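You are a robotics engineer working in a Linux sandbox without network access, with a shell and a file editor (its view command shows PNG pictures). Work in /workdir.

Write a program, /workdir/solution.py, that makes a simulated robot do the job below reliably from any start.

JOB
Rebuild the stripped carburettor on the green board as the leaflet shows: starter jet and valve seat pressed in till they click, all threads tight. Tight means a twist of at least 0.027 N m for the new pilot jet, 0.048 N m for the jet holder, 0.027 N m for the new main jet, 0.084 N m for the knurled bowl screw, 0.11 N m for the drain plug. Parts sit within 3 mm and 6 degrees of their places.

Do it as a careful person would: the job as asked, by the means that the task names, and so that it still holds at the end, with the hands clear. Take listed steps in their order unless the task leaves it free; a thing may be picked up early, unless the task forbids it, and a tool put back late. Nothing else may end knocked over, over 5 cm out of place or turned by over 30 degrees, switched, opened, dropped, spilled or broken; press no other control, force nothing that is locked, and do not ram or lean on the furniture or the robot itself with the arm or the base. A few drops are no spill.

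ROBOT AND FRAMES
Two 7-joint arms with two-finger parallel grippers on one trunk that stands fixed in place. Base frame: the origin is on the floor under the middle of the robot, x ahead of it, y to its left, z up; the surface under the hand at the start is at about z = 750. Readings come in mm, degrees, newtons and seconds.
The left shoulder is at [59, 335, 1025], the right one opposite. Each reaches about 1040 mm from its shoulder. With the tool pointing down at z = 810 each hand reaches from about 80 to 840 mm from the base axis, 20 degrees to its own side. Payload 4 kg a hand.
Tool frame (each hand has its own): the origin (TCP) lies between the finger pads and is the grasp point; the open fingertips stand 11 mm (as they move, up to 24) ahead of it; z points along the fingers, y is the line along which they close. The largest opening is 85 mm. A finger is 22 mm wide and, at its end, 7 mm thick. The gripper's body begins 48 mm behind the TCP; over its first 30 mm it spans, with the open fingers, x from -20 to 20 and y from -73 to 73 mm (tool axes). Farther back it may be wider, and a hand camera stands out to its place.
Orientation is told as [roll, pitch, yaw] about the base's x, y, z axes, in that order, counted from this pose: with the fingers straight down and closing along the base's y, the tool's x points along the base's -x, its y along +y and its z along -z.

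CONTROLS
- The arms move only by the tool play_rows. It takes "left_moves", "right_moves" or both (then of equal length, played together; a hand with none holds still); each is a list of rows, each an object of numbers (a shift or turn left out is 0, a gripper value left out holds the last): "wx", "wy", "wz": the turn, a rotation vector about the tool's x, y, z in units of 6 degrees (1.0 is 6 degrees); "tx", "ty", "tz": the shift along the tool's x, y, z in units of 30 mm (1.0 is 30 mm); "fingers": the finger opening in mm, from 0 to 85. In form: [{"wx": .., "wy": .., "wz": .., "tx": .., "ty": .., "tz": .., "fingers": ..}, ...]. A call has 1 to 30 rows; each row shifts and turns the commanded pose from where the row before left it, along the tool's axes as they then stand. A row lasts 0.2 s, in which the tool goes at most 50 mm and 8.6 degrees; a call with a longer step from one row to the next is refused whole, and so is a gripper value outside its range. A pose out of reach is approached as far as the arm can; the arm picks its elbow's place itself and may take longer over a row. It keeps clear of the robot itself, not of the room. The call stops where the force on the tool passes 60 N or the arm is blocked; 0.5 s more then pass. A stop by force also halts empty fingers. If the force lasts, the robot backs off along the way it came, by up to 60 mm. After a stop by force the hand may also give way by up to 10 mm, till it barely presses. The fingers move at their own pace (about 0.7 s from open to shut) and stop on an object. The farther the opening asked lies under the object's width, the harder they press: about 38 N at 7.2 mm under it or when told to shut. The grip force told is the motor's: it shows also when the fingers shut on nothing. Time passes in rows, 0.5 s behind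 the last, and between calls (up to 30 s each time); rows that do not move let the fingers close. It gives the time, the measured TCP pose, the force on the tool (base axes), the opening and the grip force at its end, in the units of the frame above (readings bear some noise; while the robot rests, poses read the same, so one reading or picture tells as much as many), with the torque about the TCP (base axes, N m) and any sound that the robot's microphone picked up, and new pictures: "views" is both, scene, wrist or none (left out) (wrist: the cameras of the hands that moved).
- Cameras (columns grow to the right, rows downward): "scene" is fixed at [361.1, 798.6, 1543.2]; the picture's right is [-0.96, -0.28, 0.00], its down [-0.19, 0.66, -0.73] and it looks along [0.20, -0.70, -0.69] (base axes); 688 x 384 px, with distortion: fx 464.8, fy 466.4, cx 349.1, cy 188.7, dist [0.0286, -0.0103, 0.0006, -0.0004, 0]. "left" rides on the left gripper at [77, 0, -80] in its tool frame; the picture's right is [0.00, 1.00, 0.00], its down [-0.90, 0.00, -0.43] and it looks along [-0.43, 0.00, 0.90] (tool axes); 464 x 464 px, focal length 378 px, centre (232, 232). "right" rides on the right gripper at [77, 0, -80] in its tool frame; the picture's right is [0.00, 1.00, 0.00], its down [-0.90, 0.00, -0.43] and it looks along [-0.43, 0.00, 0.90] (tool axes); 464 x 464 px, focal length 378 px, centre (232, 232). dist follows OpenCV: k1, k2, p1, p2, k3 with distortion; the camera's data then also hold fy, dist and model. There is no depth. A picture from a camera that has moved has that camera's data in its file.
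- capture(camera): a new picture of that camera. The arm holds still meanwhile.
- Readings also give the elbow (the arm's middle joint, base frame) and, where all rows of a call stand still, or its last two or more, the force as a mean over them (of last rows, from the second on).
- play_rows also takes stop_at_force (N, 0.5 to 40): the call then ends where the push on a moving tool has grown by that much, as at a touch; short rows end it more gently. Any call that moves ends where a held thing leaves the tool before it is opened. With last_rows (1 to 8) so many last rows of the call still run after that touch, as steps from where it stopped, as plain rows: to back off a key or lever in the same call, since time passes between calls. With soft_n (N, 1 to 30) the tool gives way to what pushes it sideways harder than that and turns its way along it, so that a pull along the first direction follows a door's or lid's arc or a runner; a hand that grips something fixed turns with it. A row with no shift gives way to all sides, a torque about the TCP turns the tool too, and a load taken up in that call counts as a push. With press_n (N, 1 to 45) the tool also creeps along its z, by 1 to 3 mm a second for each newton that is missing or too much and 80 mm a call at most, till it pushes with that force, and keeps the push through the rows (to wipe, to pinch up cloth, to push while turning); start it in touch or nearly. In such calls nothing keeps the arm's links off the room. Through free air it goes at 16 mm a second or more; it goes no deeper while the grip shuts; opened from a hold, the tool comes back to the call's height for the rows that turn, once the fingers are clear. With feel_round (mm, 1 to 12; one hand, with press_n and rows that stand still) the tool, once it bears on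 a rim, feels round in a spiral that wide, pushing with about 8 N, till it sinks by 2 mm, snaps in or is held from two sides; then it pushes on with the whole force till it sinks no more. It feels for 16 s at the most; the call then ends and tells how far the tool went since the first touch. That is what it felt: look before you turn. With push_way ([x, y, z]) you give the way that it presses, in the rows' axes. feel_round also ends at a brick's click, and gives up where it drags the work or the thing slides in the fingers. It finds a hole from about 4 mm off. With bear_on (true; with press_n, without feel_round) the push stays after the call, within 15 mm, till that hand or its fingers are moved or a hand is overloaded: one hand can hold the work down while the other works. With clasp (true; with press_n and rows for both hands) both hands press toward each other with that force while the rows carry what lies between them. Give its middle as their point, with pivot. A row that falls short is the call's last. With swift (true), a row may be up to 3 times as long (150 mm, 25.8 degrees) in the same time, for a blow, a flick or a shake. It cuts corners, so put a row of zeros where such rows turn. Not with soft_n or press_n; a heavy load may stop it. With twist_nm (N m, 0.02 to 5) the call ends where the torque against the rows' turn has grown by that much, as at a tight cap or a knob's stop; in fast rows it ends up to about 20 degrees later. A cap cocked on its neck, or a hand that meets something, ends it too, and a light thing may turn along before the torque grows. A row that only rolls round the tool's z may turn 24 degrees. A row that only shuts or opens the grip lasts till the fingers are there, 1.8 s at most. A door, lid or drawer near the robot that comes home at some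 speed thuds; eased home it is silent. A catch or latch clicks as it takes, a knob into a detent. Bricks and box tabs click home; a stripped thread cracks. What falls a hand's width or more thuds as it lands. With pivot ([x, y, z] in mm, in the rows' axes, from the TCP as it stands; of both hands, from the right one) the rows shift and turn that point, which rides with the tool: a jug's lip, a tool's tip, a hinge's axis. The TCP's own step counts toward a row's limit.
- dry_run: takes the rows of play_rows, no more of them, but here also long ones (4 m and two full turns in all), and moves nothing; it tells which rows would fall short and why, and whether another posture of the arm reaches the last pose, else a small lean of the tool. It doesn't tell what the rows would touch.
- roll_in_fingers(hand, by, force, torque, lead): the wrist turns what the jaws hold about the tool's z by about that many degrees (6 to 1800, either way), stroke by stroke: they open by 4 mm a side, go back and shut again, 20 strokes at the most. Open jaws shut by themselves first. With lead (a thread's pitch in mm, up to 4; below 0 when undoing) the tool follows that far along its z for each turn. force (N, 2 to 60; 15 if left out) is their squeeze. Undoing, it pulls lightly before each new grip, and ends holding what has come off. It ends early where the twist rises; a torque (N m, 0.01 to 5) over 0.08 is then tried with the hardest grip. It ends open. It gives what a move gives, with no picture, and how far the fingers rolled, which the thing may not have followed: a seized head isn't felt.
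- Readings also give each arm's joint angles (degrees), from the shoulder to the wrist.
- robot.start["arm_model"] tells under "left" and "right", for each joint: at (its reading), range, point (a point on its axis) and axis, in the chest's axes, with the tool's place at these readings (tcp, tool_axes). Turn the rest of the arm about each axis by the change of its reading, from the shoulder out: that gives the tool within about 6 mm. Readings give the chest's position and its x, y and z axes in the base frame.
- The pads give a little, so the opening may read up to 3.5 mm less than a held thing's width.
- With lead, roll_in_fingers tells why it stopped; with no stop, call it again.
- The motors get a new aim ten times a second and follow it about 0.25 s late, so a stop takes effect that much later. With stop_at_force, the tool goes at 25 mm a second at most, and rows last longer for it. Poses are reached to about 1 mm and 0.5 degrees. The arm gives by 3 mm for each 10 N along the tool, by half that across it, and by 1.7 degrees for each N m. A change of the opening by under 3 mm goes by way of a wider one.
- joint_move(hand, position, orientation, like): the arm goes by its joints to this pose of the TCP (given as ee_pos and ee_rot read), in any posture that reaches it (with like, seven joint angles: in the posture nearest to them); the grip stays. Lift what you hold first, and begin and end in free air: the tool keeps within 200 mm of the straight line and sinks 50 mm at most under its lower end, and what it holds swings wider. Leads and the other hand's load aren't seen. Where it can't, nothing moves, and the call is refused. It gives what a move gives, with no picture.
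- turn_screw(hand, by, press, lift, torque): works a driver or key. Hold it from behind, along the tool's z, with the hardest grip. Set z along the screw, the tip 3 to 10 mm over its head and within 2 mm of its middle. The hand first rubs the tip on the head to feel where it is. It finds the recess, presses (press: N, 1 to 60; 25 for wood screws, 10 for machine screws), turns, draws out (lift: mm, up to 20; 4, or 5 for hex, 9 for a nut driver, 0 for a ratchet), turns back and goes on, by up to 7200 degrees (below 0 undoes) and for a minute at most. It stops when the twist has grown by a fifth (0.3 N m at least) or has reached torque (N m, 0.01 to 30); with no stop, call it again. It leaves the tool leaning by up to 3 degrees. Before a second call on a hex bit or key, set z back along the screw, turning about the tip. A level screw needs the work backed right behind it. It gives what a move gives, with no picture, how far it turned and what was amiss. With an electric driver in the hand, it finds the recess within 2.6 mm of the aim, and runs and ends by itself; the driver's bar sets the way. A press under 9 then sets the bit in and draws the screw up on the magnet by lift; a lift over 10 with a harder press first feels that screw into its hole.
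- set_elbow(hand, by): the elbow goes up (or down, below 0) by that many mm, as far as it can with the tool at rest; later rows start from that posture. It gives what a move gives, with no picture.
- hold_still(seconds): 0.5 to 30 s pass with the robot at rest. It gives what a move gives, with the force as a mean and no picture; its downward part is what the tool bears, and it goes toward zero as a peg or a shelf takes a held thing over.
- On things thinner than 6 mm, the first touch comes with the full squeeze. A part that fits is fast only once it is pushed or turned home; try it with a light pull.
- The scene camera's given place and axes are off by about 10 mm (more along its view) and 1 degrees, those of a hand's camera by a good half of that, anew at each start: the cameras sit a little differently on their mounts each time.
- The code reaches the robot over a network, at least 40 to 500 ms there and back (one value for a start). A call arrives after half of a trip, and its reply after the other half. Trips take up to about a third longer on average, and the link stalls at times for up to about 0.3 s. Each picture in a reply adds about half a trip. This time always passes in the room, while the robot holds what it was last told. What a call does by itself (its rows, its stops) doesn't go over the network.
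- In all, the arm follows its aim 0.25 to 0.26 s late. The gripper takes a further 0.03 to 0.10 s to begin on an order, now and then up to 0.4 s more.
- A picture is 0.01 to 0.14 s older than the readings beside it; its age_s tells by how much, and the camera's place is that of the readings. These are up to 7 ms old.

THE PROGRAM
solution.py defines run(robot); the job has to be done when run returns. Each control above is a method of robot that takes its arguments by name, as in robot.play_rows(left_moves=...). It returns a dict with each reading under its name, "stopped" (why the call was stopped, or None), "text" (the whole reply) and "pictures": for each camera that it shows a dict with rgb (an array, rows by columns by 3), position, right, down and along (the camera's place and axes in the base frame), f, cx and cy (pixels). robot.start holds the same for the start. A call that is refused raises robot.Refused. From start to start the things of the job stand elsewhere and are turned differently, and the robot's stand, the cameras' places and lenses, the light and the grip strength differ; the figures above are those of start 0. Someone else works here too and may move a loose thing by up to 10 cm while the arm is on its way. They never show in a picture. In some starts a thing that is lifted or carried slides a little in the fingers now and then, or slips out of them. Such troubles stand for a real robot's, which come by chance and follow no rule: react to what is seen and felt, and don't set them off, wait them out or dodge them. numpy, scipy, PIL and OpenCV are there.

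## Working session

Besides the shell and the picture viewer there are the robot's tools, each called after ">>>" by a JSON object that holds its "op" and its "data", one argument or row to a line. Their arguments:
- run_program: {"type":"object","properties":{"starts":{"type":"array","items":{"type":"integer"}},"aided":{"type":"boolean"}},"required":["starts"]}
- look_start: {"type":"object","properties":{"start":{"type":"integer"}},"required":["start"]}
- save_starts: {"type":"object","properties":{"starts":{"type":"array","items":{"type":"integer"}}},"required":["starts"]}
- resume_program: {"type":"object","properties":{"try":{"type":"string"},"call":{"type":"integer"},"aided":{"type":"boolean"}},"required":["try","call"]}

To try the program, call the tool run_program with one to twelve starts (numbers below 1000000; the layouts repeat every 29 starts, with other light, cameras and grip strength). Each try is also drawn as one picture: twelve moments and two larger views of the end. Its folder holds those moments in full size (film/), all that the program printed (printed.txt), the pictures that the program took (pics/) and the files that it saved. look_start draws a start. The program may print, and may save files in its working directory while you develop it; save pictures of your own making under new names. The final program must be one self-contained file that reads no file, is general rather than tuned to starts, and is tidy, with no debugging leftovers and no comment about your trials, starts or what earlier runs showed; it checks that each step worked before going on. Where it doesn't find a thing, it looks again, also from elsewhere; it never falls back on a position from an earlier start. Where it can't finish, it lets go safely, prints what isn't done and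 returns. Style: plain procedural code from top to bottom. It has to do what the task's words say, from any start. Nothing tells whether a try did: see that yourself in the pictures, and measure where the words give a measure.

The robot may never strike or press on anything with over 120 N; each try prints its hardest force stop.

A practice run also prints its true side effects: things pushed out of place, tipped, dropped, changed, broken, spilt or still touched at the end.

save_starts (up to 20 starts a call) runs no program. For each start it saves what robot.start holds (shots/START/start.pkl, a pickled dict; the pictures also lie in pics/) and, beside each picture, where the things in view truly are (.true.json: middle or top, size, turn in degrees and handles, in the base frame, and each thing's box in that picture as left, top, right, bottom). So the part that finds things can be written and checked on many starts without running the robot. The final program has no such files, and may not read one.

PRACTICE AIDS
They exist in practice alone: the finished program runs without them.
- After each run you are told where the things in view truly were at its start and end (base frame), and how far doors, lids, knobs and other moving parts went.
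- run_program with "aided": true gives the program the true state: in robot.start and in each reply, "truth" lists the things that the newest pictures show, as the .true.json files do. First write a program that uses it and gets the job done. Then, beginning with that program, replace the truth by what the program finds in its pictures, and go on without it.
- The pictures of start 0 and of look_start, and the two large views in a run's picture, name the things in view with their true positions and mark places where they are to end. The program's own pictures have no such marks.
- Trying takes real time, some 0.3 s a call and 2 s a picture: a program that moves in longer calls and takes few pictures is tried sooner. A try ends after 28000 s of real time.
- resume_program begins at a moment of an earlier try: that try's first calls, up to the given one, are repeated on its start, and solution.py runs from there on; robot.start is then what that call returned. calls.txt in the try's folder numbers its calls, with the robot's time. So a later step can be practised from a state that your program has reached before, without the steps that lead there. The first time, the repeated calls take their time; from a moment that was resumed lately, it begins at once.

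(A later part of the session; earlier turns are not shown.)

>>> {"op": "run_program", "data": {
  "starts": [348,350,351,355,360,349,352,357,369,372,366,373],
  "aided": true
}}

```text
start 348: the program ran to its end; ended at 1130 s after 667 calls; force stops 0; side effects: none; picture: runs/029_start348/film.png
truly, at the start (base frame, mm): stripped carburettor body middle [508.0, -23.0, 830.0], turned 150.0 degrees; twin float middle [610.0, 263.0, 769.0], turned 177.0 degrees; jet baffle middle [626.0, -50.0, 768.0], turned -175.0 degrees; bowl gasket middle [655.0, -180.0, 772.0], turned -90.0 degrees; washed float bowl middle [484.0, -199.0, 786.0], turned 60.0 degrees; copper washer middle [605.0, -262.0, 772.0], turned -90.0 degrees; intake collar middle [521.0, -285.0, 787.0], turned 180.0 degrees; new pilot jet middle [648.0, 173.0, 769.0], turned 62.0 degrees; starter jet middle [488.0, 129.0, 772.0], turned 110.0 degrees; float valve seat middle [635.0, 47.0, 769.0], turned 62.0 degrees; jet holder middle [643.0, -18.0, 771.0], turned -62.0 degrees; new main jet middle [677.0, 255.0, 768.0], turned 114.0 degrees; drain plug middle [583.0, -335.0, 771.0], turned -56.0 degrees; knurled bowl screw middle [675.0, -262.0, 793.0], turned -90.0 degrees; knurled bowl screw middle [675.0, -307.0, 793.0], turned -90.0 degrees; green job board middle [590.0, -40.0, 780.0], turned -90.0 degrees
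truly, at the end (base frame, mm): twin float middle [610.0, 263.0, 769.0], turned 177.0 degrees; new pilot jet middle [648.0, 173.0, 769.0], turned 62.0 degrees; jet holder middle [643.0, -18.0, 771.0], turned -62.0 degrees; new main jet middle [677.0, 255.0, 768.0], turned 114.0 degrees
truly, parts that move: fuel tap lever turns from 0 (shut) to 90 (open) degrees: 0 at the start, 0 to 0 on the way, 0 at the end
92 Trouble with the gasket: forced drop.
224 Trouble with the copper washer: forced drop.
273 Trouble with the copper washer: the fingers did not get it.
385 Trouble with the copper washer: the fingers did not get it.
485 Trouble with the copper washer: the fingers did not get it.
648 Trouble with the copper washer: it was not found.
793 Trouble with the copper washer: it was not found.
970 Trouble with the copper washer: it was not found.
1113 Trouble with the copper washer: it was not found.
1130 The carburettor is rebuilt.

start 350: the program ran to its end; ended at 1300 s after 521 calls; force stops 0; side effects: none; picture: runs/029_start350/film.png
truly, at the start (base frame, mm): stripped carburettor body middle [686.0, -12.0, 830.0], turned 120.0 degrees; float needle middle [573.0, -9.0, 770.0], turned 156.0 degrees; twin float middle [692.0, 232.0, 765.0], turned -90.0 degrees; jet baffle middle [554.0, 243.0, 756.0], turned 95.0 degrees; bowl gasket middle [705.0, -230.0, 772.0], turned -90.0 degrees; washed float bowl middle [606.0, -422.0, 781.0], turned 50.0 degrees; copper washer middle [655.0, -312.0, 772.0], turned -90.0 degrees; intake collar middle [571.0, -335.0, 787.0], turned 180.0 degrees; new pilot jet middle [500.0, 146.0, 757.0], turned 167.0 degrees; starter jet middle [525.0, -216.0, 772.0], turned -5.0 degrees; float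 valve seat middle [536.0, 60.0, 769.0], turned 48.0 degrees; jet holder middle [580.0, -151.0, 771.0], turned 164.0 degrees; new main jet middle [549.0, -215.0, 768.0], turned -128.0 degrees; drain plug middle [566.0, -102.0, 771.0], turned -174.0 degrees; knurled bowl screw middle [725.0, -312.0, 793.0], turned -90.0 degrees; knurled bowl screw middle [725.0, -357.0, 793.0], turned -90.0 degrees
truly, at the end (base frame, mm): stripped carburettor body middle [653.0, -63.0, 830.0], turned 121.0 degrees; twin float middle [692.0, 232.0, 765.0], turned -90.0 degrees; jet baffle middle [554.0, 243.0, 756.0], turned 95.0 degrees; bowl gasket middle [667.0, -110.0, 860.0], turned -54.0 degrees; washed float bowl middle [606.0, -422.0, 781.0], turned 50.0 degrees; copper washer middle [655.0, -312.0, 772.0], turned -90.0 degrees; intake collar middle [571.0, -335.0, 787.0], turned 180.0 degrees; new pilot jet middle [500.0, 146.0, 757.0], turned 167.0 degrees; starter jet middle [525.0, -216.0, 772.0], turned -5.0 degrees; jet holder middle [580.0, -151.0, 771.0], turned 164.0 degrees; new main jet middle [549.0, -215.0, 768.0], turned -128.0 degrees; drain plug middle [566.0, -102.0, 771.0], turned -174.0 degrees; knurled bowl screw middle [725.0, -312.0, 793.0], turned -90.0 degrees; knurled bowl screw middle [725.0, -357.0, 793.0], turned -90.0 degrees
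truly, parts that move: fuel tap lever turns from 0 (shut) to 90 (open) degrees: 0 at the start, 0 to 0 on the way, 0 at the end
136 Trouble with the gasket: forced drop.
407 Trouble with the gasket: it was not found.
688 Trouble with the gasket: it was not found.
979 Trouble with the gasket: it was not found.
1243 Trouble with the gasket: it was not found.
1283 Trouble with the gasket: dev time limit.
1283 Trouble with the gasket: dev time limit.
1283 Trouble with the gasket: dev time limit.
1300 The carburettor is rebuilt.

start 351: the simulator could not run this start; take another

start 355: the program ran to its end; ended at 1235 s after 577 calls; force stops 0; side effects: none; picture: runs/029_start355/film.png
truly, at the start (base frame, mm): stripped carburettor body middle [677.0, 62.0, 830.0], turned -88.0 degrees; twin float middle [511.0, 407.0, 762.0], turned -134.0 degrees; jet baffle middle [480.0, 287.0, 768.0], turned 78.0 degrees; bowl gasket middle [655.0, -80.0, 772.0], turned -90.0 degrees; washed float bowl middle [637.0, 213.0, 786.0], turned -10.0 degrees; copper washer middle [605.0, -162.0, 772.0], turned -90.0 degrees; intake collar middle [521.0, -185.0, 787.0], turned 180.0 degrees; new pilot jet middle [632.0, 370.0, 757.0], turned 3.0 degrees; starter jet middle [534.0, 65.0, 772.0], turned 139.0 degrees; float valve seat middle [476.0, 51.0, 769.0], turned 112.0 degrees; jet holder middle [577.0, 270.0, 771.0], turned 0.0 degrees; new main jet middle [578.0, 335.0, 768.0], turned -179.0 degrees; drain plug middle [469.0, -146.0, 771.0], turned -51.0 degrees; knurled bowl screw middle [675.0, -162.0, 793.0], turned -90.0 degrees; knurled bowl screw middle [675.0, -207.0, 793.0], turned -90.0 degrees; green job board middle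 [590.0, 60.0, 780.0], turned -90.0 degrees
truly, at the end (base frame, mm): stripped carburettor body middle [607.0, 51.0, 830.0], turned -102.0 degrees; twin float middle [511.0, 407.0, 762.0], turned -134.0 degrees; jet baffle middle [480.0, 287.0, 768.0], turned 78.0 degrees; bowl gasket middle [655.0, -80.0, 772.0], turned -90.0 degrees; washed float bowl middle [609.0, 55.0, 891.0], turned -102.0 degrees; intake collar middle [596.0, -4.0, 839.0], turned 167.0 degrees; new pilot jet middle [632.0, 370.0, 757.0], turned 3.0 degrees; starter jet middle [534.0, 65.0, 772.0], turned 139.0 degrees; float valve seat middle [476.0, 51.0, 769.0], turned 112.0 degrees; drain plug middle [469.0, -146.0, 771.0], turned -51.0 degrees; knurled bowl screw middle [645.0, -120.0, 775.0], turned -10.0 degrees; knurled bowl screw middle [675.0, -207.0, 793.0], turned -90.0 degrees
truly, parts that move: fuel tap lever turns from 0 (shut) to 90 (open) degrees: -0 at the start, -0 to -0 on the way, -0 at the end
172 Trouble with the first screw: forced drop.
272 Trouble with the first screw: there is no way to get at the first screw.
306 Trouble with the first screw: there is no way to get at the first screw.
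708 Trouble with the first screw: it was not found.
1001 Trouble with the first screw: there is no way to get at the first screw.
1032 Trouble with the first screw: there is no way to get at the first screw.
1062 Trouble with the first screw: there is no way to get at the first screw.
1087 Trouble with the first screw: there is no way to get at the first screw.
1130 Trouble with the intake collar: forced drop.
1235 The carburettor is rebuilt.

start 360: the simulator could not run this start; take another

start 349: the program ran to its end; ended at 660 s after 312 calls; force stops 0; side effects: none; picture: runs/029_start349/film.png
truly, at the start (base frame, mm): stripped carburettor body middle [615.0, -44.0, 830.0], turned -90.0 degrees; twin float middle [485.0, 91.0, 774.0], turned 100.0 degrees; jet baffle middle [621.0, 112.0, 768.0], turned -101.0 degrees; bowl gasket middle [655.0, -180.0, 772.0], turned -90.0 degrees; washed float bowl middle [483.0, -371.0, 779.0], turned -16.0 degrees; copper washer middle [605.0, -262.0, 772.0], turned -90.0 degrees; intake collar middle [521.0, -285.0, 787.0], turned 180.0 degrees; new pilot jet middle [609.0, 73.0, 769.0], turned -84.0 degrees; starter jet middle [488.0, -74.0, 772.0], turned -24.0 degrees; float valve seat middle [458.0, -64.0, 757.0], turned 59.0 degrees; jet holder middle [668.0, 57.0, 771.0], turned 64.0 degrees; new main jet middle [686.0, 111.0, 768.0], turned 84.0 degrees; drain plug middle [662.0, -383.0, 759.0], turned -83.0 degrees; knurled bowl screw middle [675.0, -262.0, 793.0], turned -90.0 degrees; knurled bowl screw middle [675.0, -307.0, 793.0], turned -90.0 degrees; green job board middle [590.0, -40.0, 780.0], turned -90.0 degrees
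truly, at the end (base frame, mm): stripped carburettor body middle [615.0, -44.0, 830.0], turned -90.0 degrees; twin float middle [614.0, -39.0, 883.0], turned -90.0 degrees; jet baffle middle [621.0, 112.0, 768.0], turned -101.0 degrees; bowl gasket middle [655.0, -180.0, 772.0], turned -90.0 degrees; washed float bowl middle [483.0, -371.0, 779.0], turned -16.0 degrees; copper washer middle [605.0, -262.0, 772.0], turned -90.0 degrees; intake collar middle [521.0, -285.0, 787.0], turned 180.0 degrees; new pilot jet middle [609.0, 73.0, 769.0], turned -84.0 degrees; starter jet middle [488.0, -74.0, 772.0], turned -24.0 degrees; jet holder middle [668.0, 57.0, 771.0], turned 64.0 degrees; drain plug middle [662.0, -383.0, 759.0], turned -83.0 degrees; knurled bowl screw middle [675.0, -262.0, 793.0], turned -90.0 degrees
truly, parts that move: fuel tap lever turns from 0 (shut) to 90 (open) degrees: 0 at the start, 0 to 0 on the way, 0 at the end
111 Trouble with the valve seat: forced drop.
275 Trouble with the float needle: forced drop.
492 Trouble with the twin float: forced drop.
660 The carburettor is rebuilt.

start 352: the program ran to its end; ended at 668 s after 342 calls; force stops 0; side effects: none; picture: runs/029_start352/film.png
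truly, at the start (base frame, mm): stripped carburettor body middle [707.0, 33.0, 830.0], turned -12.0 degrees; float needle middle [708.0, 142.0, 770.0], turned 142.0 degrees; twin float middle [727.0, 301.0, 774.0], turned -98.0 degrees; jet baffle middle [607.0, 305.0, 768.0], turned -138.0 degrees; bowl gasket middle [705.0, -130.0, 772.0], turned -90.0 degrees; washed float bowl middle [552.0, -131.0, 786.0], turned -70.0 degrees; copper washer middle [655.0, -212.0, 772.0], turned -90.0 degrees; intake collar middle [571.0, -235.0, 787.0], turned -180.0 degrees; new pilot jet middle [585.0, 334.0, 757.0], turned 98.0 degrees; starter jet middle [675.0, 323.0, 760.0], turned 5.0 degrees; float valve seat middle [579.0, 10.0, 769.0], turned -64.0 degrees; jet holder middle [576.0, 97.0, 771.0], turned -165.0 degrees; new main jet middle [495.0, 3.0, 756.0], turned 158.0 degrees; drain plug middle [539.0, 21.0, 771.0], turned 89.0 degrees; knurled bowl screw middle [725.0, -212.0, 793.0], turned -90.0 degrees; knurled bowl screw middle [725.0, -257.0, 793.0], turned -90.0 degrees
truly, at the end (base frame, mm): stripped carburettor body middle [636.0, 11.0, 830.0], turned -71.0 degrees; float needle middle [708.0, 142.0, 770.0], turned 142.0 degrees; twin float middle [727.0, 301.0, 774.0], turned -98.0 degrees; jet baffle middle [607.0, 305.0, 768.0], turned -138.0 degrees; bowl gasket middle [705.0, -130.0, 772.0], turned -90.0 degrees; washed float bowl middle [635.0, 15.0, 891.0], turned -72.0 degrees; copper washer middle [636.0, 15.0, 915.0], turned 115.0 degrees; intake collar middle [571.0, -235.0, 787.0], turned 180.0 degrees; float valve seat middle [535.0, 131.0, 769.0], turned -64.0 degrees; jet holder middle [576.0, 97.0, 771.0], turned -165.0 degrees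; new main jet middle [495.0, 3.0, 756.0], turned 158.0 degrees; drain plug middle [539.0, 21.0, 771.0], turned 89.0 degrees; knurled bowl screw middle [620.0, 59.0, 891.0], turned -101.0 degrees
truly, parts that move: fuel tap lever turns from 0 (shut) to 90 (open) degrees: 0 at the start, 0 to 0 on the way, -0 at the end
171 Trouble with the float bowl: forced drop.
270 Trouble with the second screw: stopped in row 2 (right hand): the held thing left the tool; the commanded pose is now the measured one.
538 Trouble with the copper washer: forced drop.
668 The carburettor is rebuilt.

start 357: the program ran to its end; ended at 1342 s after 577 calls; force stops 0; side effects: none; picture: runs/029_start357/film.png
truly, at the start (base frame, mm): stripped carburettor body middle [665.0, -44.0, 830.0], turned -90.0 degrees; float needle middle [503.0, 6.0, 758.0], turned -47.0 degrees; twin float middle [715.0, 88.0, 774.0], turned -177.0 degrees; jet baffle middle [560.0, -65.0, 768.0], turned 135.0 degrees; bowl gasket middle [705.0, -180.0, 772.0], turned -90.0 degrees; washed float bowl middle [583.0, -197.0, 786.0], turned 74.0 degrees; copper washer middle [655.0, -262.0, 772.0], turned -90.0 degrees; intake collar middle [571.0, -285.0, 787.0], turned 180.0 degrees; new pilot jet middle [497.0, 256.0, 754.0], turned 89.0 degrees; starter jet middle [737.0, 282.0, 760.0], turned -135.0 degrees; float valve seat middle [596.0, 273.0, 757.0], turned 85.0 degrees; jet holder middle [517.0, -212.0, 771.0], turned -126.0 degrees; new main jet middle [484.0, -153.0, 756.0], turned -52.0 degrees; drain plug middle [687.0, -366.0, 759.0], turned 68.0 degrees; knurled bowl screw middle [725.0, -262.0, 793.0], turned -90.0 degrees; knurled bowl screw middle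 [725.0, -307.0, 793.0], turned -90.0 degrees
truly, at the end (base frame, mm): stripped carburettor body middle [639.0, -17.0, 830.0], turned -61.0 degrees; twin float middle [714.0, 88.0, 774.0], turned -177.0 degrees; bowl gasket middle [705.0, -180.0, 772.0], turned -90.0 degrees; washed float bowl middle [583.0, -197.0, 786.0], turned 74.0 degrees; intake collar middle [571.0, -285.0, 787.0], turned 180.0 degrees; starter jet middle [737.0, 282.0, 760.0], turned -135.0 degrees; float valve seat middle [630.0, 0.0, 878.0], turned -51.0 degrees; jet holder middle [553.0, -151.0, 767.0], turned 150.0 degrees; drain plug middle [687.0, -366.0, 759.0], turned 68.0 degrees; knurled bowl screw middle [725.0, -262.0, 793.0], turned -90.0 degrees; knurled bowl screw middle [725.0, -307.0, 793.0], turned -90.0 degrees
truly, parts that move: fuel tap lever turns from 0 (shut) to 90 (open) degrees: 0 at the start, 0 to 0 on the way, 0 at the end
600 Trouble with the jet holder: the fingers did not get it.
692 Trouble with the jet holder: there is no way to get at the jet holder.
727 Trouble with the jet holder: there is no way to get at the jet holder.
779 Trouble with the jet holder: there is no way to get at the jet holder.
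828 Trouble with the jet holder: there is no way to get at the jet holder.
859 Trouble with the jet holder: there is no way to get at the jet holder.
888 Trouble with the jet holder: there is no way to get at the jet holder.
934 Trouble with the jet holder: there is no way to get at the jet holder.
1097 The main jet is not home yet.
1316 Trouble with the main jet: it was not found.
1316 Trouble with the main jet: dev time limit.
1316 Trouble with the main jet: dev time limit.
1316 Trouble with the main jet: dev time limit.
1316 Trouble with the main jet: dev time limit.
1316 Trouble with the main jet: dev time limit.
1316 Trouble with the main jet: dev time limit.
1342 The carburettor is rebuilt.

start 369: the program ran to its end; ended at 1302 s after 513 calls; force stops 0; side effects: none; picture: runs/029_start369/film.png
truly, at the start (base frame, mm): stripped carburettor body middle [643.0, -93.0, 830.0], turned -7.0 degrees; twin float middle [515.0, 238.0, 762.0], turned -79.0 degrees; jet baffle middle [492.0, -75.0, 756.0], turned -148.0 degrees; bowl gasket middle [705.0, -230.0, 772.0], turned -90.0 degrees; washed float bowl middle [572.0, -419.0, 780.0], turned -3.0 degrees; copper washer middle [655.0, -312.0, 772.0], turned -90.0 degrees; intake collar middle [571.0, -335.0, 787.0], turned 180.0 degrees; new pilot jet middle [522.0, 169.0, 769.0], turned -66.0 degrees; starter jet middle [734.0, -120.0, 772.0], turned 71.0 degrees; float valve seat middle [495.0, 113.0, 755.0], turned 92.0 degrees; jet holder middle [611.0, -2.0, 771.0], turned 48.0 degrees; new main jet middle [593.0, -284.0, 768.0], turned -126.0 degrees; drain plug middle [518.0, -304.0, 771.0], turned -3.0 degrees; knurled bowl screw middle [725.0, -312.0, 793.0], turned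 -90.0 degrees; knurled bowl screw middle [725.0, -357.0, 793.0], turned -90.0 degrees; green job board middle [640.0, -90.0, 780.0], turned -90.0 degrees
truly, at the end (base frame, mm): stripped carburettor body middle [630.0, -95.0, 830.0], turned -66.0 degrees; float needle middle [727.0, 59.0, 770.0], turned 162.0 degrees; jet baffle middle [492.0, -75.0, 756.0], turned -148.0 degrees; bowl gasket middle [653.0, -135.0, 820.0], turned 149.0 degrees; washed float bowl middle [573.0, -507.0, 774.0], turned 6.0 degrees; intake collar middle [571.0, -335.0, 787.0], turned 180.0 degrees; starter jet middle [734.0, -120.0, 772.0], turned 71.0 degrees; float valve seat middle [558.0, 37.0, 768.0], turned -143.0 degrees; jet holder middle [611.0, -2.0, 771.0], turned 48.0 degrees; drain plug middle [518.0, -304.0, 771.0], turned -3.0 degrees; knurled bowl screw middle [725.0, -312.0, 793.0], turned -90.0 degrees; knurled bowl screw middle [725.0, -357.0, 793.0], turned -90.0 degrees
truly, parts that move: fuel tap lever turns from 0 (shut) to 90 (open) degrees: 0 at the start, 0 to 0 on the way, 0 at the end
131 Trouble with the valve seat: stopped in row 20 (right hand): the held thing left the tool; the commanded pose is now the measured one.
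169 Trouble with the valve seat: there is no way to get at the valve seat.
193 Trouble with the valve seat: there is no way to get at the valve seat.
217 Trouble with the valve seat: there is no way to get at the valve seat.
245 Trouble with the valve seat: there is no way to get at the valve seat.
271 Trouble with the valve seat: there is no way to get at the valve seat.
300 Trouble with the valve seat: there is no way to get at the valve seat.
325 Trouble with the valve seat: there is no way to get at the valve seat.
412 Trouble with the gasket: forced drop.
658 Trouble with the gasket: it was not found.
998 Trouble with the gasket: it was not found.
1243 Trouble with the gasket: it was not found.
1285 Trouble with the gasket: dev time limit.
1285 Trouble with the gasket: dev time limit.
1285 Trouble with the gasket: dev time limit.
1285 Trouble with the gasket: dev time limit.
1302 The carburettor is rebuilt.

start 372: the program ran to its end; ended at 1319 s after 637 calls; force stops 0; side effects: none; picture: runs/029_start372/film.png
truly, at the start (base frame, mm): stripped carburettor body middle [575.0, 35.0, 830.0], turned 95.0 degrees; twin float middle [459.0, -11.0, 774.0], turned -23.0 degrees; jet baffle middle [541.0, 301.0, 768.0], turned -30.0 degrees; bowl gasket middle [605.0, -130.0, 772.0], turned -90.0 degrees; washed float bowl middle [480.0, -96.0, 786.0], turned 2.0 degrees; copper washer middle [555.0, -212.0, 772.0], turned -90.0 degrees; intake collar middle [471.0, -235.0, 787.0], turned -180.0 degrees; new pilot jet middle [461.0, 197.0, 769.0], turned -134.0 degrees; starter jet middle [404.0, 290.0, 760.0], turned -38.0 degrees; float valve seat middle [394.0, 100.0, 755.0], turned -90.0 degrees; jet holder middle [620.0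, 267.0, 771.0], turned -60.0 degrees; new main jet middle [435.0, 343.0, 756.0], turned -123.0 degrees; drain plug middle [546.0, -318.0, 759.0], turned 91.0 degrees; knurled bowl screw middle [625.0, -212.0, 793.0], turned -90.0 degrees; knurled bowl screw middle [625.0, -257.0, 793.0], turned -90.0 degrees; carburettor leaflet middle [780.0, 380.0, 883.0], turned -90.0 degrees
truly, at the end (base frame, mm): stripped carburettor body middle [573.0, 35.0, 830.0], turned 125.0 degrees; twin float middle [459.0, -11.0, 774.0], turned -23.0 degrees; jet baffle middle [541.0, 301.0, 768.0], turned -30.0 degrees; bowl gasket middle [605.0, -130.0, 772.0], turned -90.0 degrees; washed float bowl middle [480.0, -96.0, 786.0], turned 2.0 degrees; copper washer middle [555.0, -212.0, 772.0], turned -90.0 degrees; intake collar middle [471.0, -235.0, 787.0], turned -180.0 degrees; new pilot jet middle [461.0, 197.0, 769.0], turned -134.0 degrees; starter jet middle [404.0, 290.0, 760.0], turned -38.0 degrees; float valve seat middle [583.0, 19.0, 878.0], turned -92.0 degrees; jet holder middle [572.0, 36.0, 884.0], turned -54.0 degrees; drain plug middle [546.0, -318.0, 759.0], turned 91.0 degrees; knurled bowl screw middle [625.0, -212.0, 793.0], turned -90.0 degrees; knurled bowl screw middle [625.0, -257.0, 793.0], turned -90.0 degrees; carburettor leaflet middle [780.0, 380.0, 883.0], turned -90.0 degrees
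truly, parts that move: fuel tap lever turns from 0 (shut) to 90 (open) degrees: 0 at the start, 0 to 0 on the way, 0 at the end
210 Trouble with the jet holder: forced drop.
810 Trouble with the float needle: it was not found.
1047 Trouble with the float needle: it was not found.
1302 Trouble with the float needle: it was not found.
1302 Trouble with the float needle: dev time limit.
1302 Trouble with the float needle: dev time limit.
1302 Trouble with the float needle: dev time limit.
1302 Trouble with the float needle: dev time limit.
1302 Trouble with the float needle: dev time limit.
1319 The carburettor is rebuilt.

start 366: the program ran to its end; ended at 1022 s after 427 calls; force stops 0; side effects: none; picture: runs/029_start366/film.png
truly, at the start (base frame, mm): stripped carburettor body middle [529.0, 67.0, 830.0], turned -151.0 degrees; twin float middle [457.0, -70.0, 774.0], turned -24.0 degrees; jet baffle middle [569.0, 174.0, 768.0], turned -20.0 degrees; bowl gasket middle [642.0, -87.0, 772.0], turned -90.0 degrees; washed float bowl middle [545.0, -89.0, 786.0], turned -90.0 degrees; copper washer middle [592.0, -169.0, 772.0], turned -90.0 degrees; intake collar middle [508.0, -193.0, 787.0], turned -180.0 degrees; new pilot jet middle [663.0, 46.0, 769.0], turned -6.0 degrees; starter jet middle [639.0, 95.0, 772.0], turned 8.0 degrees; float valve seat middle [664.0, 119.0, 769.0], turned 156.0 degrees; jet holder middle [659.0, 399.0, 755.0], turned 174.0 degrees; new main jet middle [485.0, 227.0, 768.0], turned -146.0 degrees; drain plug middle [512.0, -243.0, 771.0], turned -108.0 degrees; knurled bowl screw middle [662.0, -169.0, 793.0], turned -90.0 degrees; knurled bowl screw middle [663.0, -214.0, 793.0], turned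 -90.0 degrees; green job board middle [577.0, 52.0, 780.0], turned -90.0 degrees
truly, at the end (base frame, mm): stripped carburettor body middle [531.0, 71.0, 830.0], turned -166.0 degrees; float needle middle [573.0, 380.0, 758.0], turned -171.0 degrees; twin float middle [457.0, -69.0, 774.0], turned -24.0 degrees; jet baffle middle [569.0, 175.0, 768.0], turned -20.0 degrees; bowl gasket middle [534.0, 72.0, 868.0], turned -166.0 degrees; washed float bowl middle [545.0, -88.0, 786.0], turned -90.0 degrees; intake collar middle [508.0, -193.0, 787.0], turned -180.0 degrees; new pilot jet middle [663.0, 46.0, 769.0], turned -6.0 degrees; starter jet middle [639.0, 95.0, 772.0], turned 8.0 degrees; float valve seat middle [664.0, 119.0, 769.0], turned 156.0 degrees; jet holder middle [530.0, 71.0, 884.0], turned 178.0 degrees; new main jet middle [530.0, 71.0, 894.0], turned -167.0 degrees
truly, parts that move: fuel tap lever turns from 0 (shut) to 90 (open) degrees: 0 at the start, 0 to 0 on the way, 0 at the end
370 Trouble with the main jet: forced drop.
435 Trouble with the main jet: stopped in row 2 (left hand): the held thing left the tool; the commanded pose is now the measured one.
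873 Trouble with the gasket: forced drop.
1022 The carburettor is rebuilt.

start 373: the program did not end by itself; ended at 275 s after 156 calls; force stops 0; side effects: none; picture: runs/029_start373/film.png
truly, at the start (base frame, mm): stripped carburettor body middle [589.0, 73.0, 830.0], turned -46.0 degrees; float needle middle [545.0, 352.0, 770.0], turned 8.0 degrees; twin float middle [735.0, 299.0, 774.0], turned 119.0 degrees; jet baffle middle [608.0, 228.0, 768.0], turned 80.0 degrees; bowl gasket middle [705.0, -80.0, 772.0], turned -90.0 degrees; washed float bowl middle [608.0, -81.0, 786.0], turned -90.0 degrees; copper washer middle [655.0, -162.0, 772.0], turned -90.0 degrees; intake collar middle [571.0, -185.0, 787.0], turned 180.0 degrees; new pilot jet middle [668.0, 186.0, 769.0], turned 174.0 degrees; starter jet middle [705.0, 146.0, 772.0], turned -39.0 degrees; float valve seat middle [619.0, 331.0, 769.0], turned -49.0 degrees; jet holder middle [702.0, 409.0, 759.0], turned 111.0 degrees; new main jet middle [668.0, 230.0, 768.0], turned 58.0 degrees; drain plug middle [629.0, -257.0, 759.0], turned 35.0 degrees; knurled bowl screw middle [725.0, -162.0, 793.0], turned -90.0 degrees; knurled bowl screw middle [725.0, -207.0, 793.0], turned -90.0 degrees
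truly, at the end (base frame, mm): stripped carburettor body middle [587.0, 74.0, 830.0], turned -60.0 degrees; float needle middle [545.0, 352.0, 770.0], turned 8.0 degrees; twin float middle [735.0, 299.0, 774.0], turned 119.0 degrees; jet baffle middle [608.0, 228.0, 768.0], turned 80.0 degrees; washed float bowl middle [529.0, -115.0, 786.0], turned -79.0 degrees; copper washer middle [655.0, -162.0, 772.0], turned -90.0 degrees; intake collar middle [571.0, -185.0, 787.0], turned 180.0 degrees; float valve seat middle [619.0, 331.0, 769.0], turned -49.0 degrees; jet holder middle [702.0, 409.0, 759.0], turned 111.0 degrees; new main jet middle [668.0, 230.0, 768.0], turned 58.0 degrees; drain plug middle [629.0, -257.0, 759.0], turned 35.0 degrees; knurled bowl screw middle [725.0, -207.0, 793.0], turned -90.0 degrees; emery stick middle [944.0, -170.0, 753.0], turned 8.0 degrees; brake shoe middle [882.0, -54.0, 762.0], turned 162.0 degrees; worn brake shoe middle [1025.0, -210.0, 762.0], turned 38.0 degrees; fuel tap middle [824.0, 36.0, 763.0], turned -96.0 degrees
124 Trouble with the float bowl: forced drop.
```

```bash
cd /workdir; for s in 373 348 350; do W=190 ./lg $s | grep -v "calibrate\|survey (" | head -70; done; ls runs/029_start373; tail -5 runs/029_start373/calls.txt; cat runs/029_start373/printed.txt | tail
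```

```text
== /workdir/runs/029_start373
 46.3 body (([585.8, 76.1, 762.6]), -45) 0.60 (([589., 73., 830.]), 0, -46.0)
 46.3 search #18 () jet baffle 0.79 [607.7 228.2 768.1]; valve seat 0.70 [618.8 331. 768.9]; float bowl 0.66 [607.8 -80.9 786.1]; jet holder 0.64 [702. 408.9 759.1]; main jet 0.62 [668. 
 46.3 carry body [0. 0. 0.] -15
 93.4 body #20 d [-1.5 -0. -0.3] 0.4 m 0.70 0.70
 93.4 carried [-0.8 1.3 -0.3] 0.4
 104.8 inspect #22 float bowl -> float bowl 0.66 [607.8 -81.3 785.4] | true (([608., -81., 786.]), 0, -90.0)
 109.8 TAKE float bowl right hover 0.57 cost 2.5 lean 0 u 245 grip [0. 0. 39.3] 
 116.3 grip #24 d [-0.2 -0.1 -0.2] tilt 0.5 m 0.53 w 57.9 g 29 true-est [0.3 -0.4 -0.4] T0
 120.6 DROP float bowl [596.7 21.7 978.3]
 124.2 PRINT Trouble with the float bowl: forced drop.
 131.7 body #26 d [-0.4 -0.5 -0.1] 0.0 m 0.62 0.62
 161.7 search #32 (0,) 
 161.7 search #32 (10,) 
 187.9 body #34 d [0.4 0.2 -0.2] -0.0 m 0.68 0.68
 187.9 search #34 (103.2,) 
 237.6 search #50 (0,) 
== /workdir/runs/029_start348
 45.1 body (([510.8, -25. , 762.4]), -210) 0.55 (([508., -23., 830.]), 0, 150.0)
 45.1 search #18 () jet baffle 0.77 [626.2 -50.1 768.5]; valve seat 0.74 [635.2 46.9 768.8]; main jet 0.70 [677. 255.1 767.8]; starter jet 0.68 [488. 129.1 772.1]; pilot jet 0.67 [648.2 
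 76.0 inspect #20 gasket -> gasket 1.19 [654.9 -179.6 771.8] | true (([655., -180., 772.]), 0, -90.0)
 79.4 TAKE gasket right hover 0.88 cost 2.4 lean 1 u 75 grip [0. 0. 16.5] 
 86.2 grip #22 d [0.8 0.1 -1.4] tilt 1.5 m 0.57 w 59.2 g 5 true-est [1.7 -0.2 -0.8] T3
 89.8 DROP gasket [617. -135.7 962.7]
 90.9 HEARD thud
 92.5 PRINT Trouble with the gasket: forced drop.
 100.2 body #24 d [-0.1 -0.3 0.3] 0.0 m 0.60 0.60
 118.1 search #30 (0,) gasket 0.60 [614. -140.1 763.3]
 118.1 search #30 (10,) gasket 0.60 [614. -140.1 763.3]
 127.1 inspect #32 gasket -> gasket 0.65 [614.3 -139.1 763.8] | true (([614., -140., 768.]), 9, -77.0)
 130.8 TAKE gasket right hover 0.67 cost 12.4 lean 0 u 83 grip [7. 0. 19.5] 
 138.5 advance touched [0.1 -0.4 0.]
 139.6 grip #34 d [-0.1 -0.4 -0.3] tilt 0.8 m 0.33 w 58.4 g 4 true-est [1.1 0.7 -3.9] T9
 143.8 grip #35 d [0.6 -0.7 -1.8] tilt 1.3 m 0.48 0.34 0.41 0.36 w 58.4 g 4 true-est [0.1 1. -1.2] T9
 143.8 body #35 d [-0.2 0.1 -0.] 0.2 m 0.65 0.65
 150.5 advance False foot [1. -1.3 7.8] F [0.4 -0.7 -0.3]
 154.0 advance False foot [-0.1 0.3 3.6] F [0.8 1.3 2.8]
 154.0 release foot [-0.1 0.3 3.6] [0.8 1.3 2.8]
 161.2 body #37 d [-0.1 0.2 -0.] -0.1 m 0.65 0.65
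 161.2 seen #37 gasket merit 0.69 miss [0.2 -0.3 -0.7] tilt 0.6 yaw -0 true miss [0.1 -0.1 0.2] T0
 161.2 RESULT gasket True 116s
 166.6 inspect #39 float bowl -> float bowl 0.58 [484. -199.2 786.2] | true (([484., -199., 786.]), 0, 60.0)
 170.5 TAKE float bowl right hover 0.54 cost 2.0 lean 0 u 42 grip [0. 0. 39.3] 
 177.1 grip #41 d [-1. 0.1 0.2] tilt 0.5 m 0.46 w 57.8 g 24 true-est [0.6 0.3 0.1] T0
 182.5 grip #42 d [0.3 0.2 -0.1] tilt 0.3 m 0.55 0.54 0.31 0.27 w 57.8 g 25 true-est [0.6 -0.5 0.] T1
 182.5 body #42 d [0.3 -0.1 -0.] 0.0 m 0.60 0.60
 189.3 advance False foot [-0.4 0.7 8.9] F [0.2 -0.5 -0.8]
 193.8 advance False foot [0.1 -0. 3.4] F [-0.6 -1.1 2.6]
 193.8 release foot [0.1 -0. 3.4] [-0.6 -1.1 2.6]
 200.2 body #44 d [-0. 0.1 -0.] 0.0 m 0.58 0.58
 200.2 seen #44 float bowl merit 0.63 miss [0.4 -0. 0.6] tilt 0.2 yaw -0 true miss [-0.1 -0.1 0.5] T0
 200.2 RESULT float bowl True 39s
 206.1 inspect #46 copper washer -> copper washer 0.91 [604.7 -262.2 772.] | true (([605., -262., 772.]), 0, -90.0)
 211.1 TAKE copper washer right hover 0.77 cost 3.3 lean 0 u 172 grip [0. 0. 21.9] 
 216.3 grip #48 d [-0.4 -0.1 0.] tilt 0.0 m 0.82 w 16.9 g 8 true-est [0.5 0. -0.] T0
 221.3 DROP copper washer [560.8 -145.3 962.6]
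 223.2 HEARD thud
 224.4 PRINT Trouble with the copper washer: forced drop.
 232.0 body #50 d [0.4 -0.4 0.1] -0.0 m 0.47 0.47
 250.7 search #56 (0,) copper washer 0.67 [560.9 -146.1 763.2]
 250.7 search #56 (10,) copper washer 0.67 [560.9 -146.1 763.2]
 258.4 inspect #58 copper washer -> copper washer 0.58 [560.6 -146.3 762.6] | true (([561., -146., 763.]), 0, -105.0)
 265.0 TAKE copper washer right hover 0.83 cost 19.3 lean 12 u 124 grip [-8.8 0. 25.6] 
 271.2 advance touched [0.1 0.5 -0.2]
 272.6 PRINT Trouble with the copper washer: the fingers did not get it.
 279.6 body #61 d [-0.3 0. 0.1] 0.2 m 0.52 0.52
 324.4 search #77 (0,) copper washer 0.53 [560.9 -145.9 763.2]
 339.9 inspect #79 copper washer -> copper washer 0.48 [560.9 -146.4 763.]; copper washer 0.44 [560.9 -146.4 763.] | true (([561., -146., 763.]), 0, -105.0)
 375.9 TAKE copper washer right hover 0.65 cost 12.8 lean 0 u 234 grip [0. 0. 24.9] 
 383.9 advance touched [0.2 0.7 -0.1]
 385.3 PRINT Trouble with the copper washer: the fingers did not get it.
 393.9 body #82 d [0.1 0.1 0.1] -0.2 m 0.48 0.47
 447.8 search #98 (0,) copper washer 0.39 [560.8 -146. 763.2]
 465.8 inspect #100 copper washer -> copper washer 0.37 [560.8 -146.1 762.8]; copper washer 0.34 [560.8 -146.2 762.8] | true (([561., -146., 763.]), 0, -105.0)
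 472.9 TAKE copper washer right hover 0.69 cost 13.3 lean 0 u 234 grip [0. 0. 24.9] 
 483.2 advance touched [-0.5 0.5 0.6]
 484.7 PRINT Trouble with the copper washer: the fingers did not get it.
 494.9 body #103 d [0. 0.1 -0.] -0.1 m 0.51 0.49
 550.0 search #119 (0,) 
 625.3 search #139 (0,) 
 625.3 search #139 (10,) copper washer 0.34 [561.5 -146.1 763.2]
 647.6 inspect #141 copper washer -> | true (([561., -146., 763.]), 0, -105.0)
 647.6 PRINT Trouble with the copper washer: it was not found.
 659.5 body #143 d [0.1 -0. 0.] 0.3 m 0.54 0.54
 719.5 search #159 (0,) 
 793.0 search #179 (0,) 
 793.0 search #179 (10,) 
== /workdir/runs/029_start350
 49.3 body (([688.5, -14.9, 762.6]), -239) 0.55 (([686., -12., 830.]), 0, 120.0)
 49.3 search #18 () main jet 0.70 [549. -215.2 768.2]; jet baffle 0.67 [552.9 242.8 755.7]; jet holder 0.67 [580.2 -151.3 771.4]; starter jet 0.62 [524.9 -216.1 772.5]; valve seat 0.
 49.3 carry body [-30. -50. 0.] 0
 97.5 body #20 d [3.7 -1.7 -0.] 0.6 m 0.24 0.69
 97.5 carried [-0.4 4.1 -0.] 0.6
 97.5 carry body [0. -10. 0.] 0
 116.0 body #22 d [5.6 -0.2 -0.1] 0.3 m 0.36 0.69
 116.0 carried [-2.7 4.9 -0.1] 0.3
 121.1 inspect #24 gasket -> gasket 1.15 [704.9 -229.8 772.2] | true (([705., -230., 772.]), 0, -90.0)
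 123.9 TAKE gasket right hover 0.87 cost 2.3 lean 1 u 80 grip [0. 0. 16.5] 
 130.1 grip #26 d [0.3 0.3 0.3] tilt 1.0 m 0.77 w 59.2 g 11 true-est [-0.1 -0.3 -0.2] T0
 133.6 DROP gasket [674.9 -129.8 963.4]
 136.4 PRINT Trouble with the gasket: forced drop.
 144.2 body #28 d [0.1 -0.2 0.2] 0.1 m 0.65 0.65
 172.1 search #34 (0,) 
 172.1 search #34 (10,) 
 213.2 body #36 d [-0.1 0.2 -0.1] -0.0 m 0.67 0.67
 213.2 search #36 (103.2,) 
 260.5 search #52 (0,) 
 406.9 search #72 (0,) 
 406.9 search #72 (10,) 
 406.9 PRINT Trouble with the gasket: it was not found.
 447.7 body #74 d [0.2 -0.3 -0.2] 0.0 m 0.67 0.66
 482.2 search #80 (0,) 
 482.2 search #80 (10,) 
 525.2 body #82 d [-0.1 0.3 -0.] -0.0 m 0.66 0.66
 525.2 search #82 (103.2,) 
 590.2 search #98 (0,) 
 688.5 search #118 (0,) 
 688.5 search #118 (10,) 
 688.5 PRINT Trouble with the gasket: it was not found.
 729.9 body #120 d [-0.2 -0.1 0.2] 0.1 m 0.66 0.66
 768.1 search #126 (0,) 
 768.1 search #126 (10,) 
 812.9 body #128 d [0.2 0.1 -0.] -0.0 m 0.66 0.66
 812.9 search #128 (103.2,) 
 887.5 search #144 (0,) 
 978.8 search #164 (0,) 
 978.8 search #164 (10,) 
 978.8 PRINT Trouble with the gasket: it was not found.
1018.5 body #166 d [-0.2 -0. 0.3] 0.2 m 0.64 0.63
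1053.3 search #172 (0,) 
1053.3 search #172 (10,) 
1097.5 body #174 d [0.2 -0.1 0.] -0.2 m 0.65 0.65
1097.5 search #174 (103.2,) 
1158.7 search #190 (0,) 
1242.8 search #210 (0,) 
1242.8 search #210 (10,) 
1242.8 PRINT Trouble with the gasket: it was not found.
1283.3 body #212 d [-0.1 -0.2 -0.3] -0.0 m 0.67 0.67
1283.3 PRINT Trouble with the gasket: dev time limit.
1283.3 PRINT Trouble with the gasket: dev time limit.
1283.3 PRINT Trouble with the gasket: dev time limit.
1283.3 RESULT gasket False 1234s
1286.9 RESULT float bowl False 0s
1289.8 RESULT copper washer False 0s
1300.3 PRINT The carburettor is rebuilt.
1300.3 end real 2844 cpu 552 pics 212
calls.txt
film
film.png
joints.txt
log.txt
pics
printed.txt
solution.py
times.txt
152 272.4 s capture
153 273.5 s play_rows
154 273.6 s capture
155 274.9 s play_rows
156 275.0 s capture
124 Trouble with the float bowl: forced drop.
```

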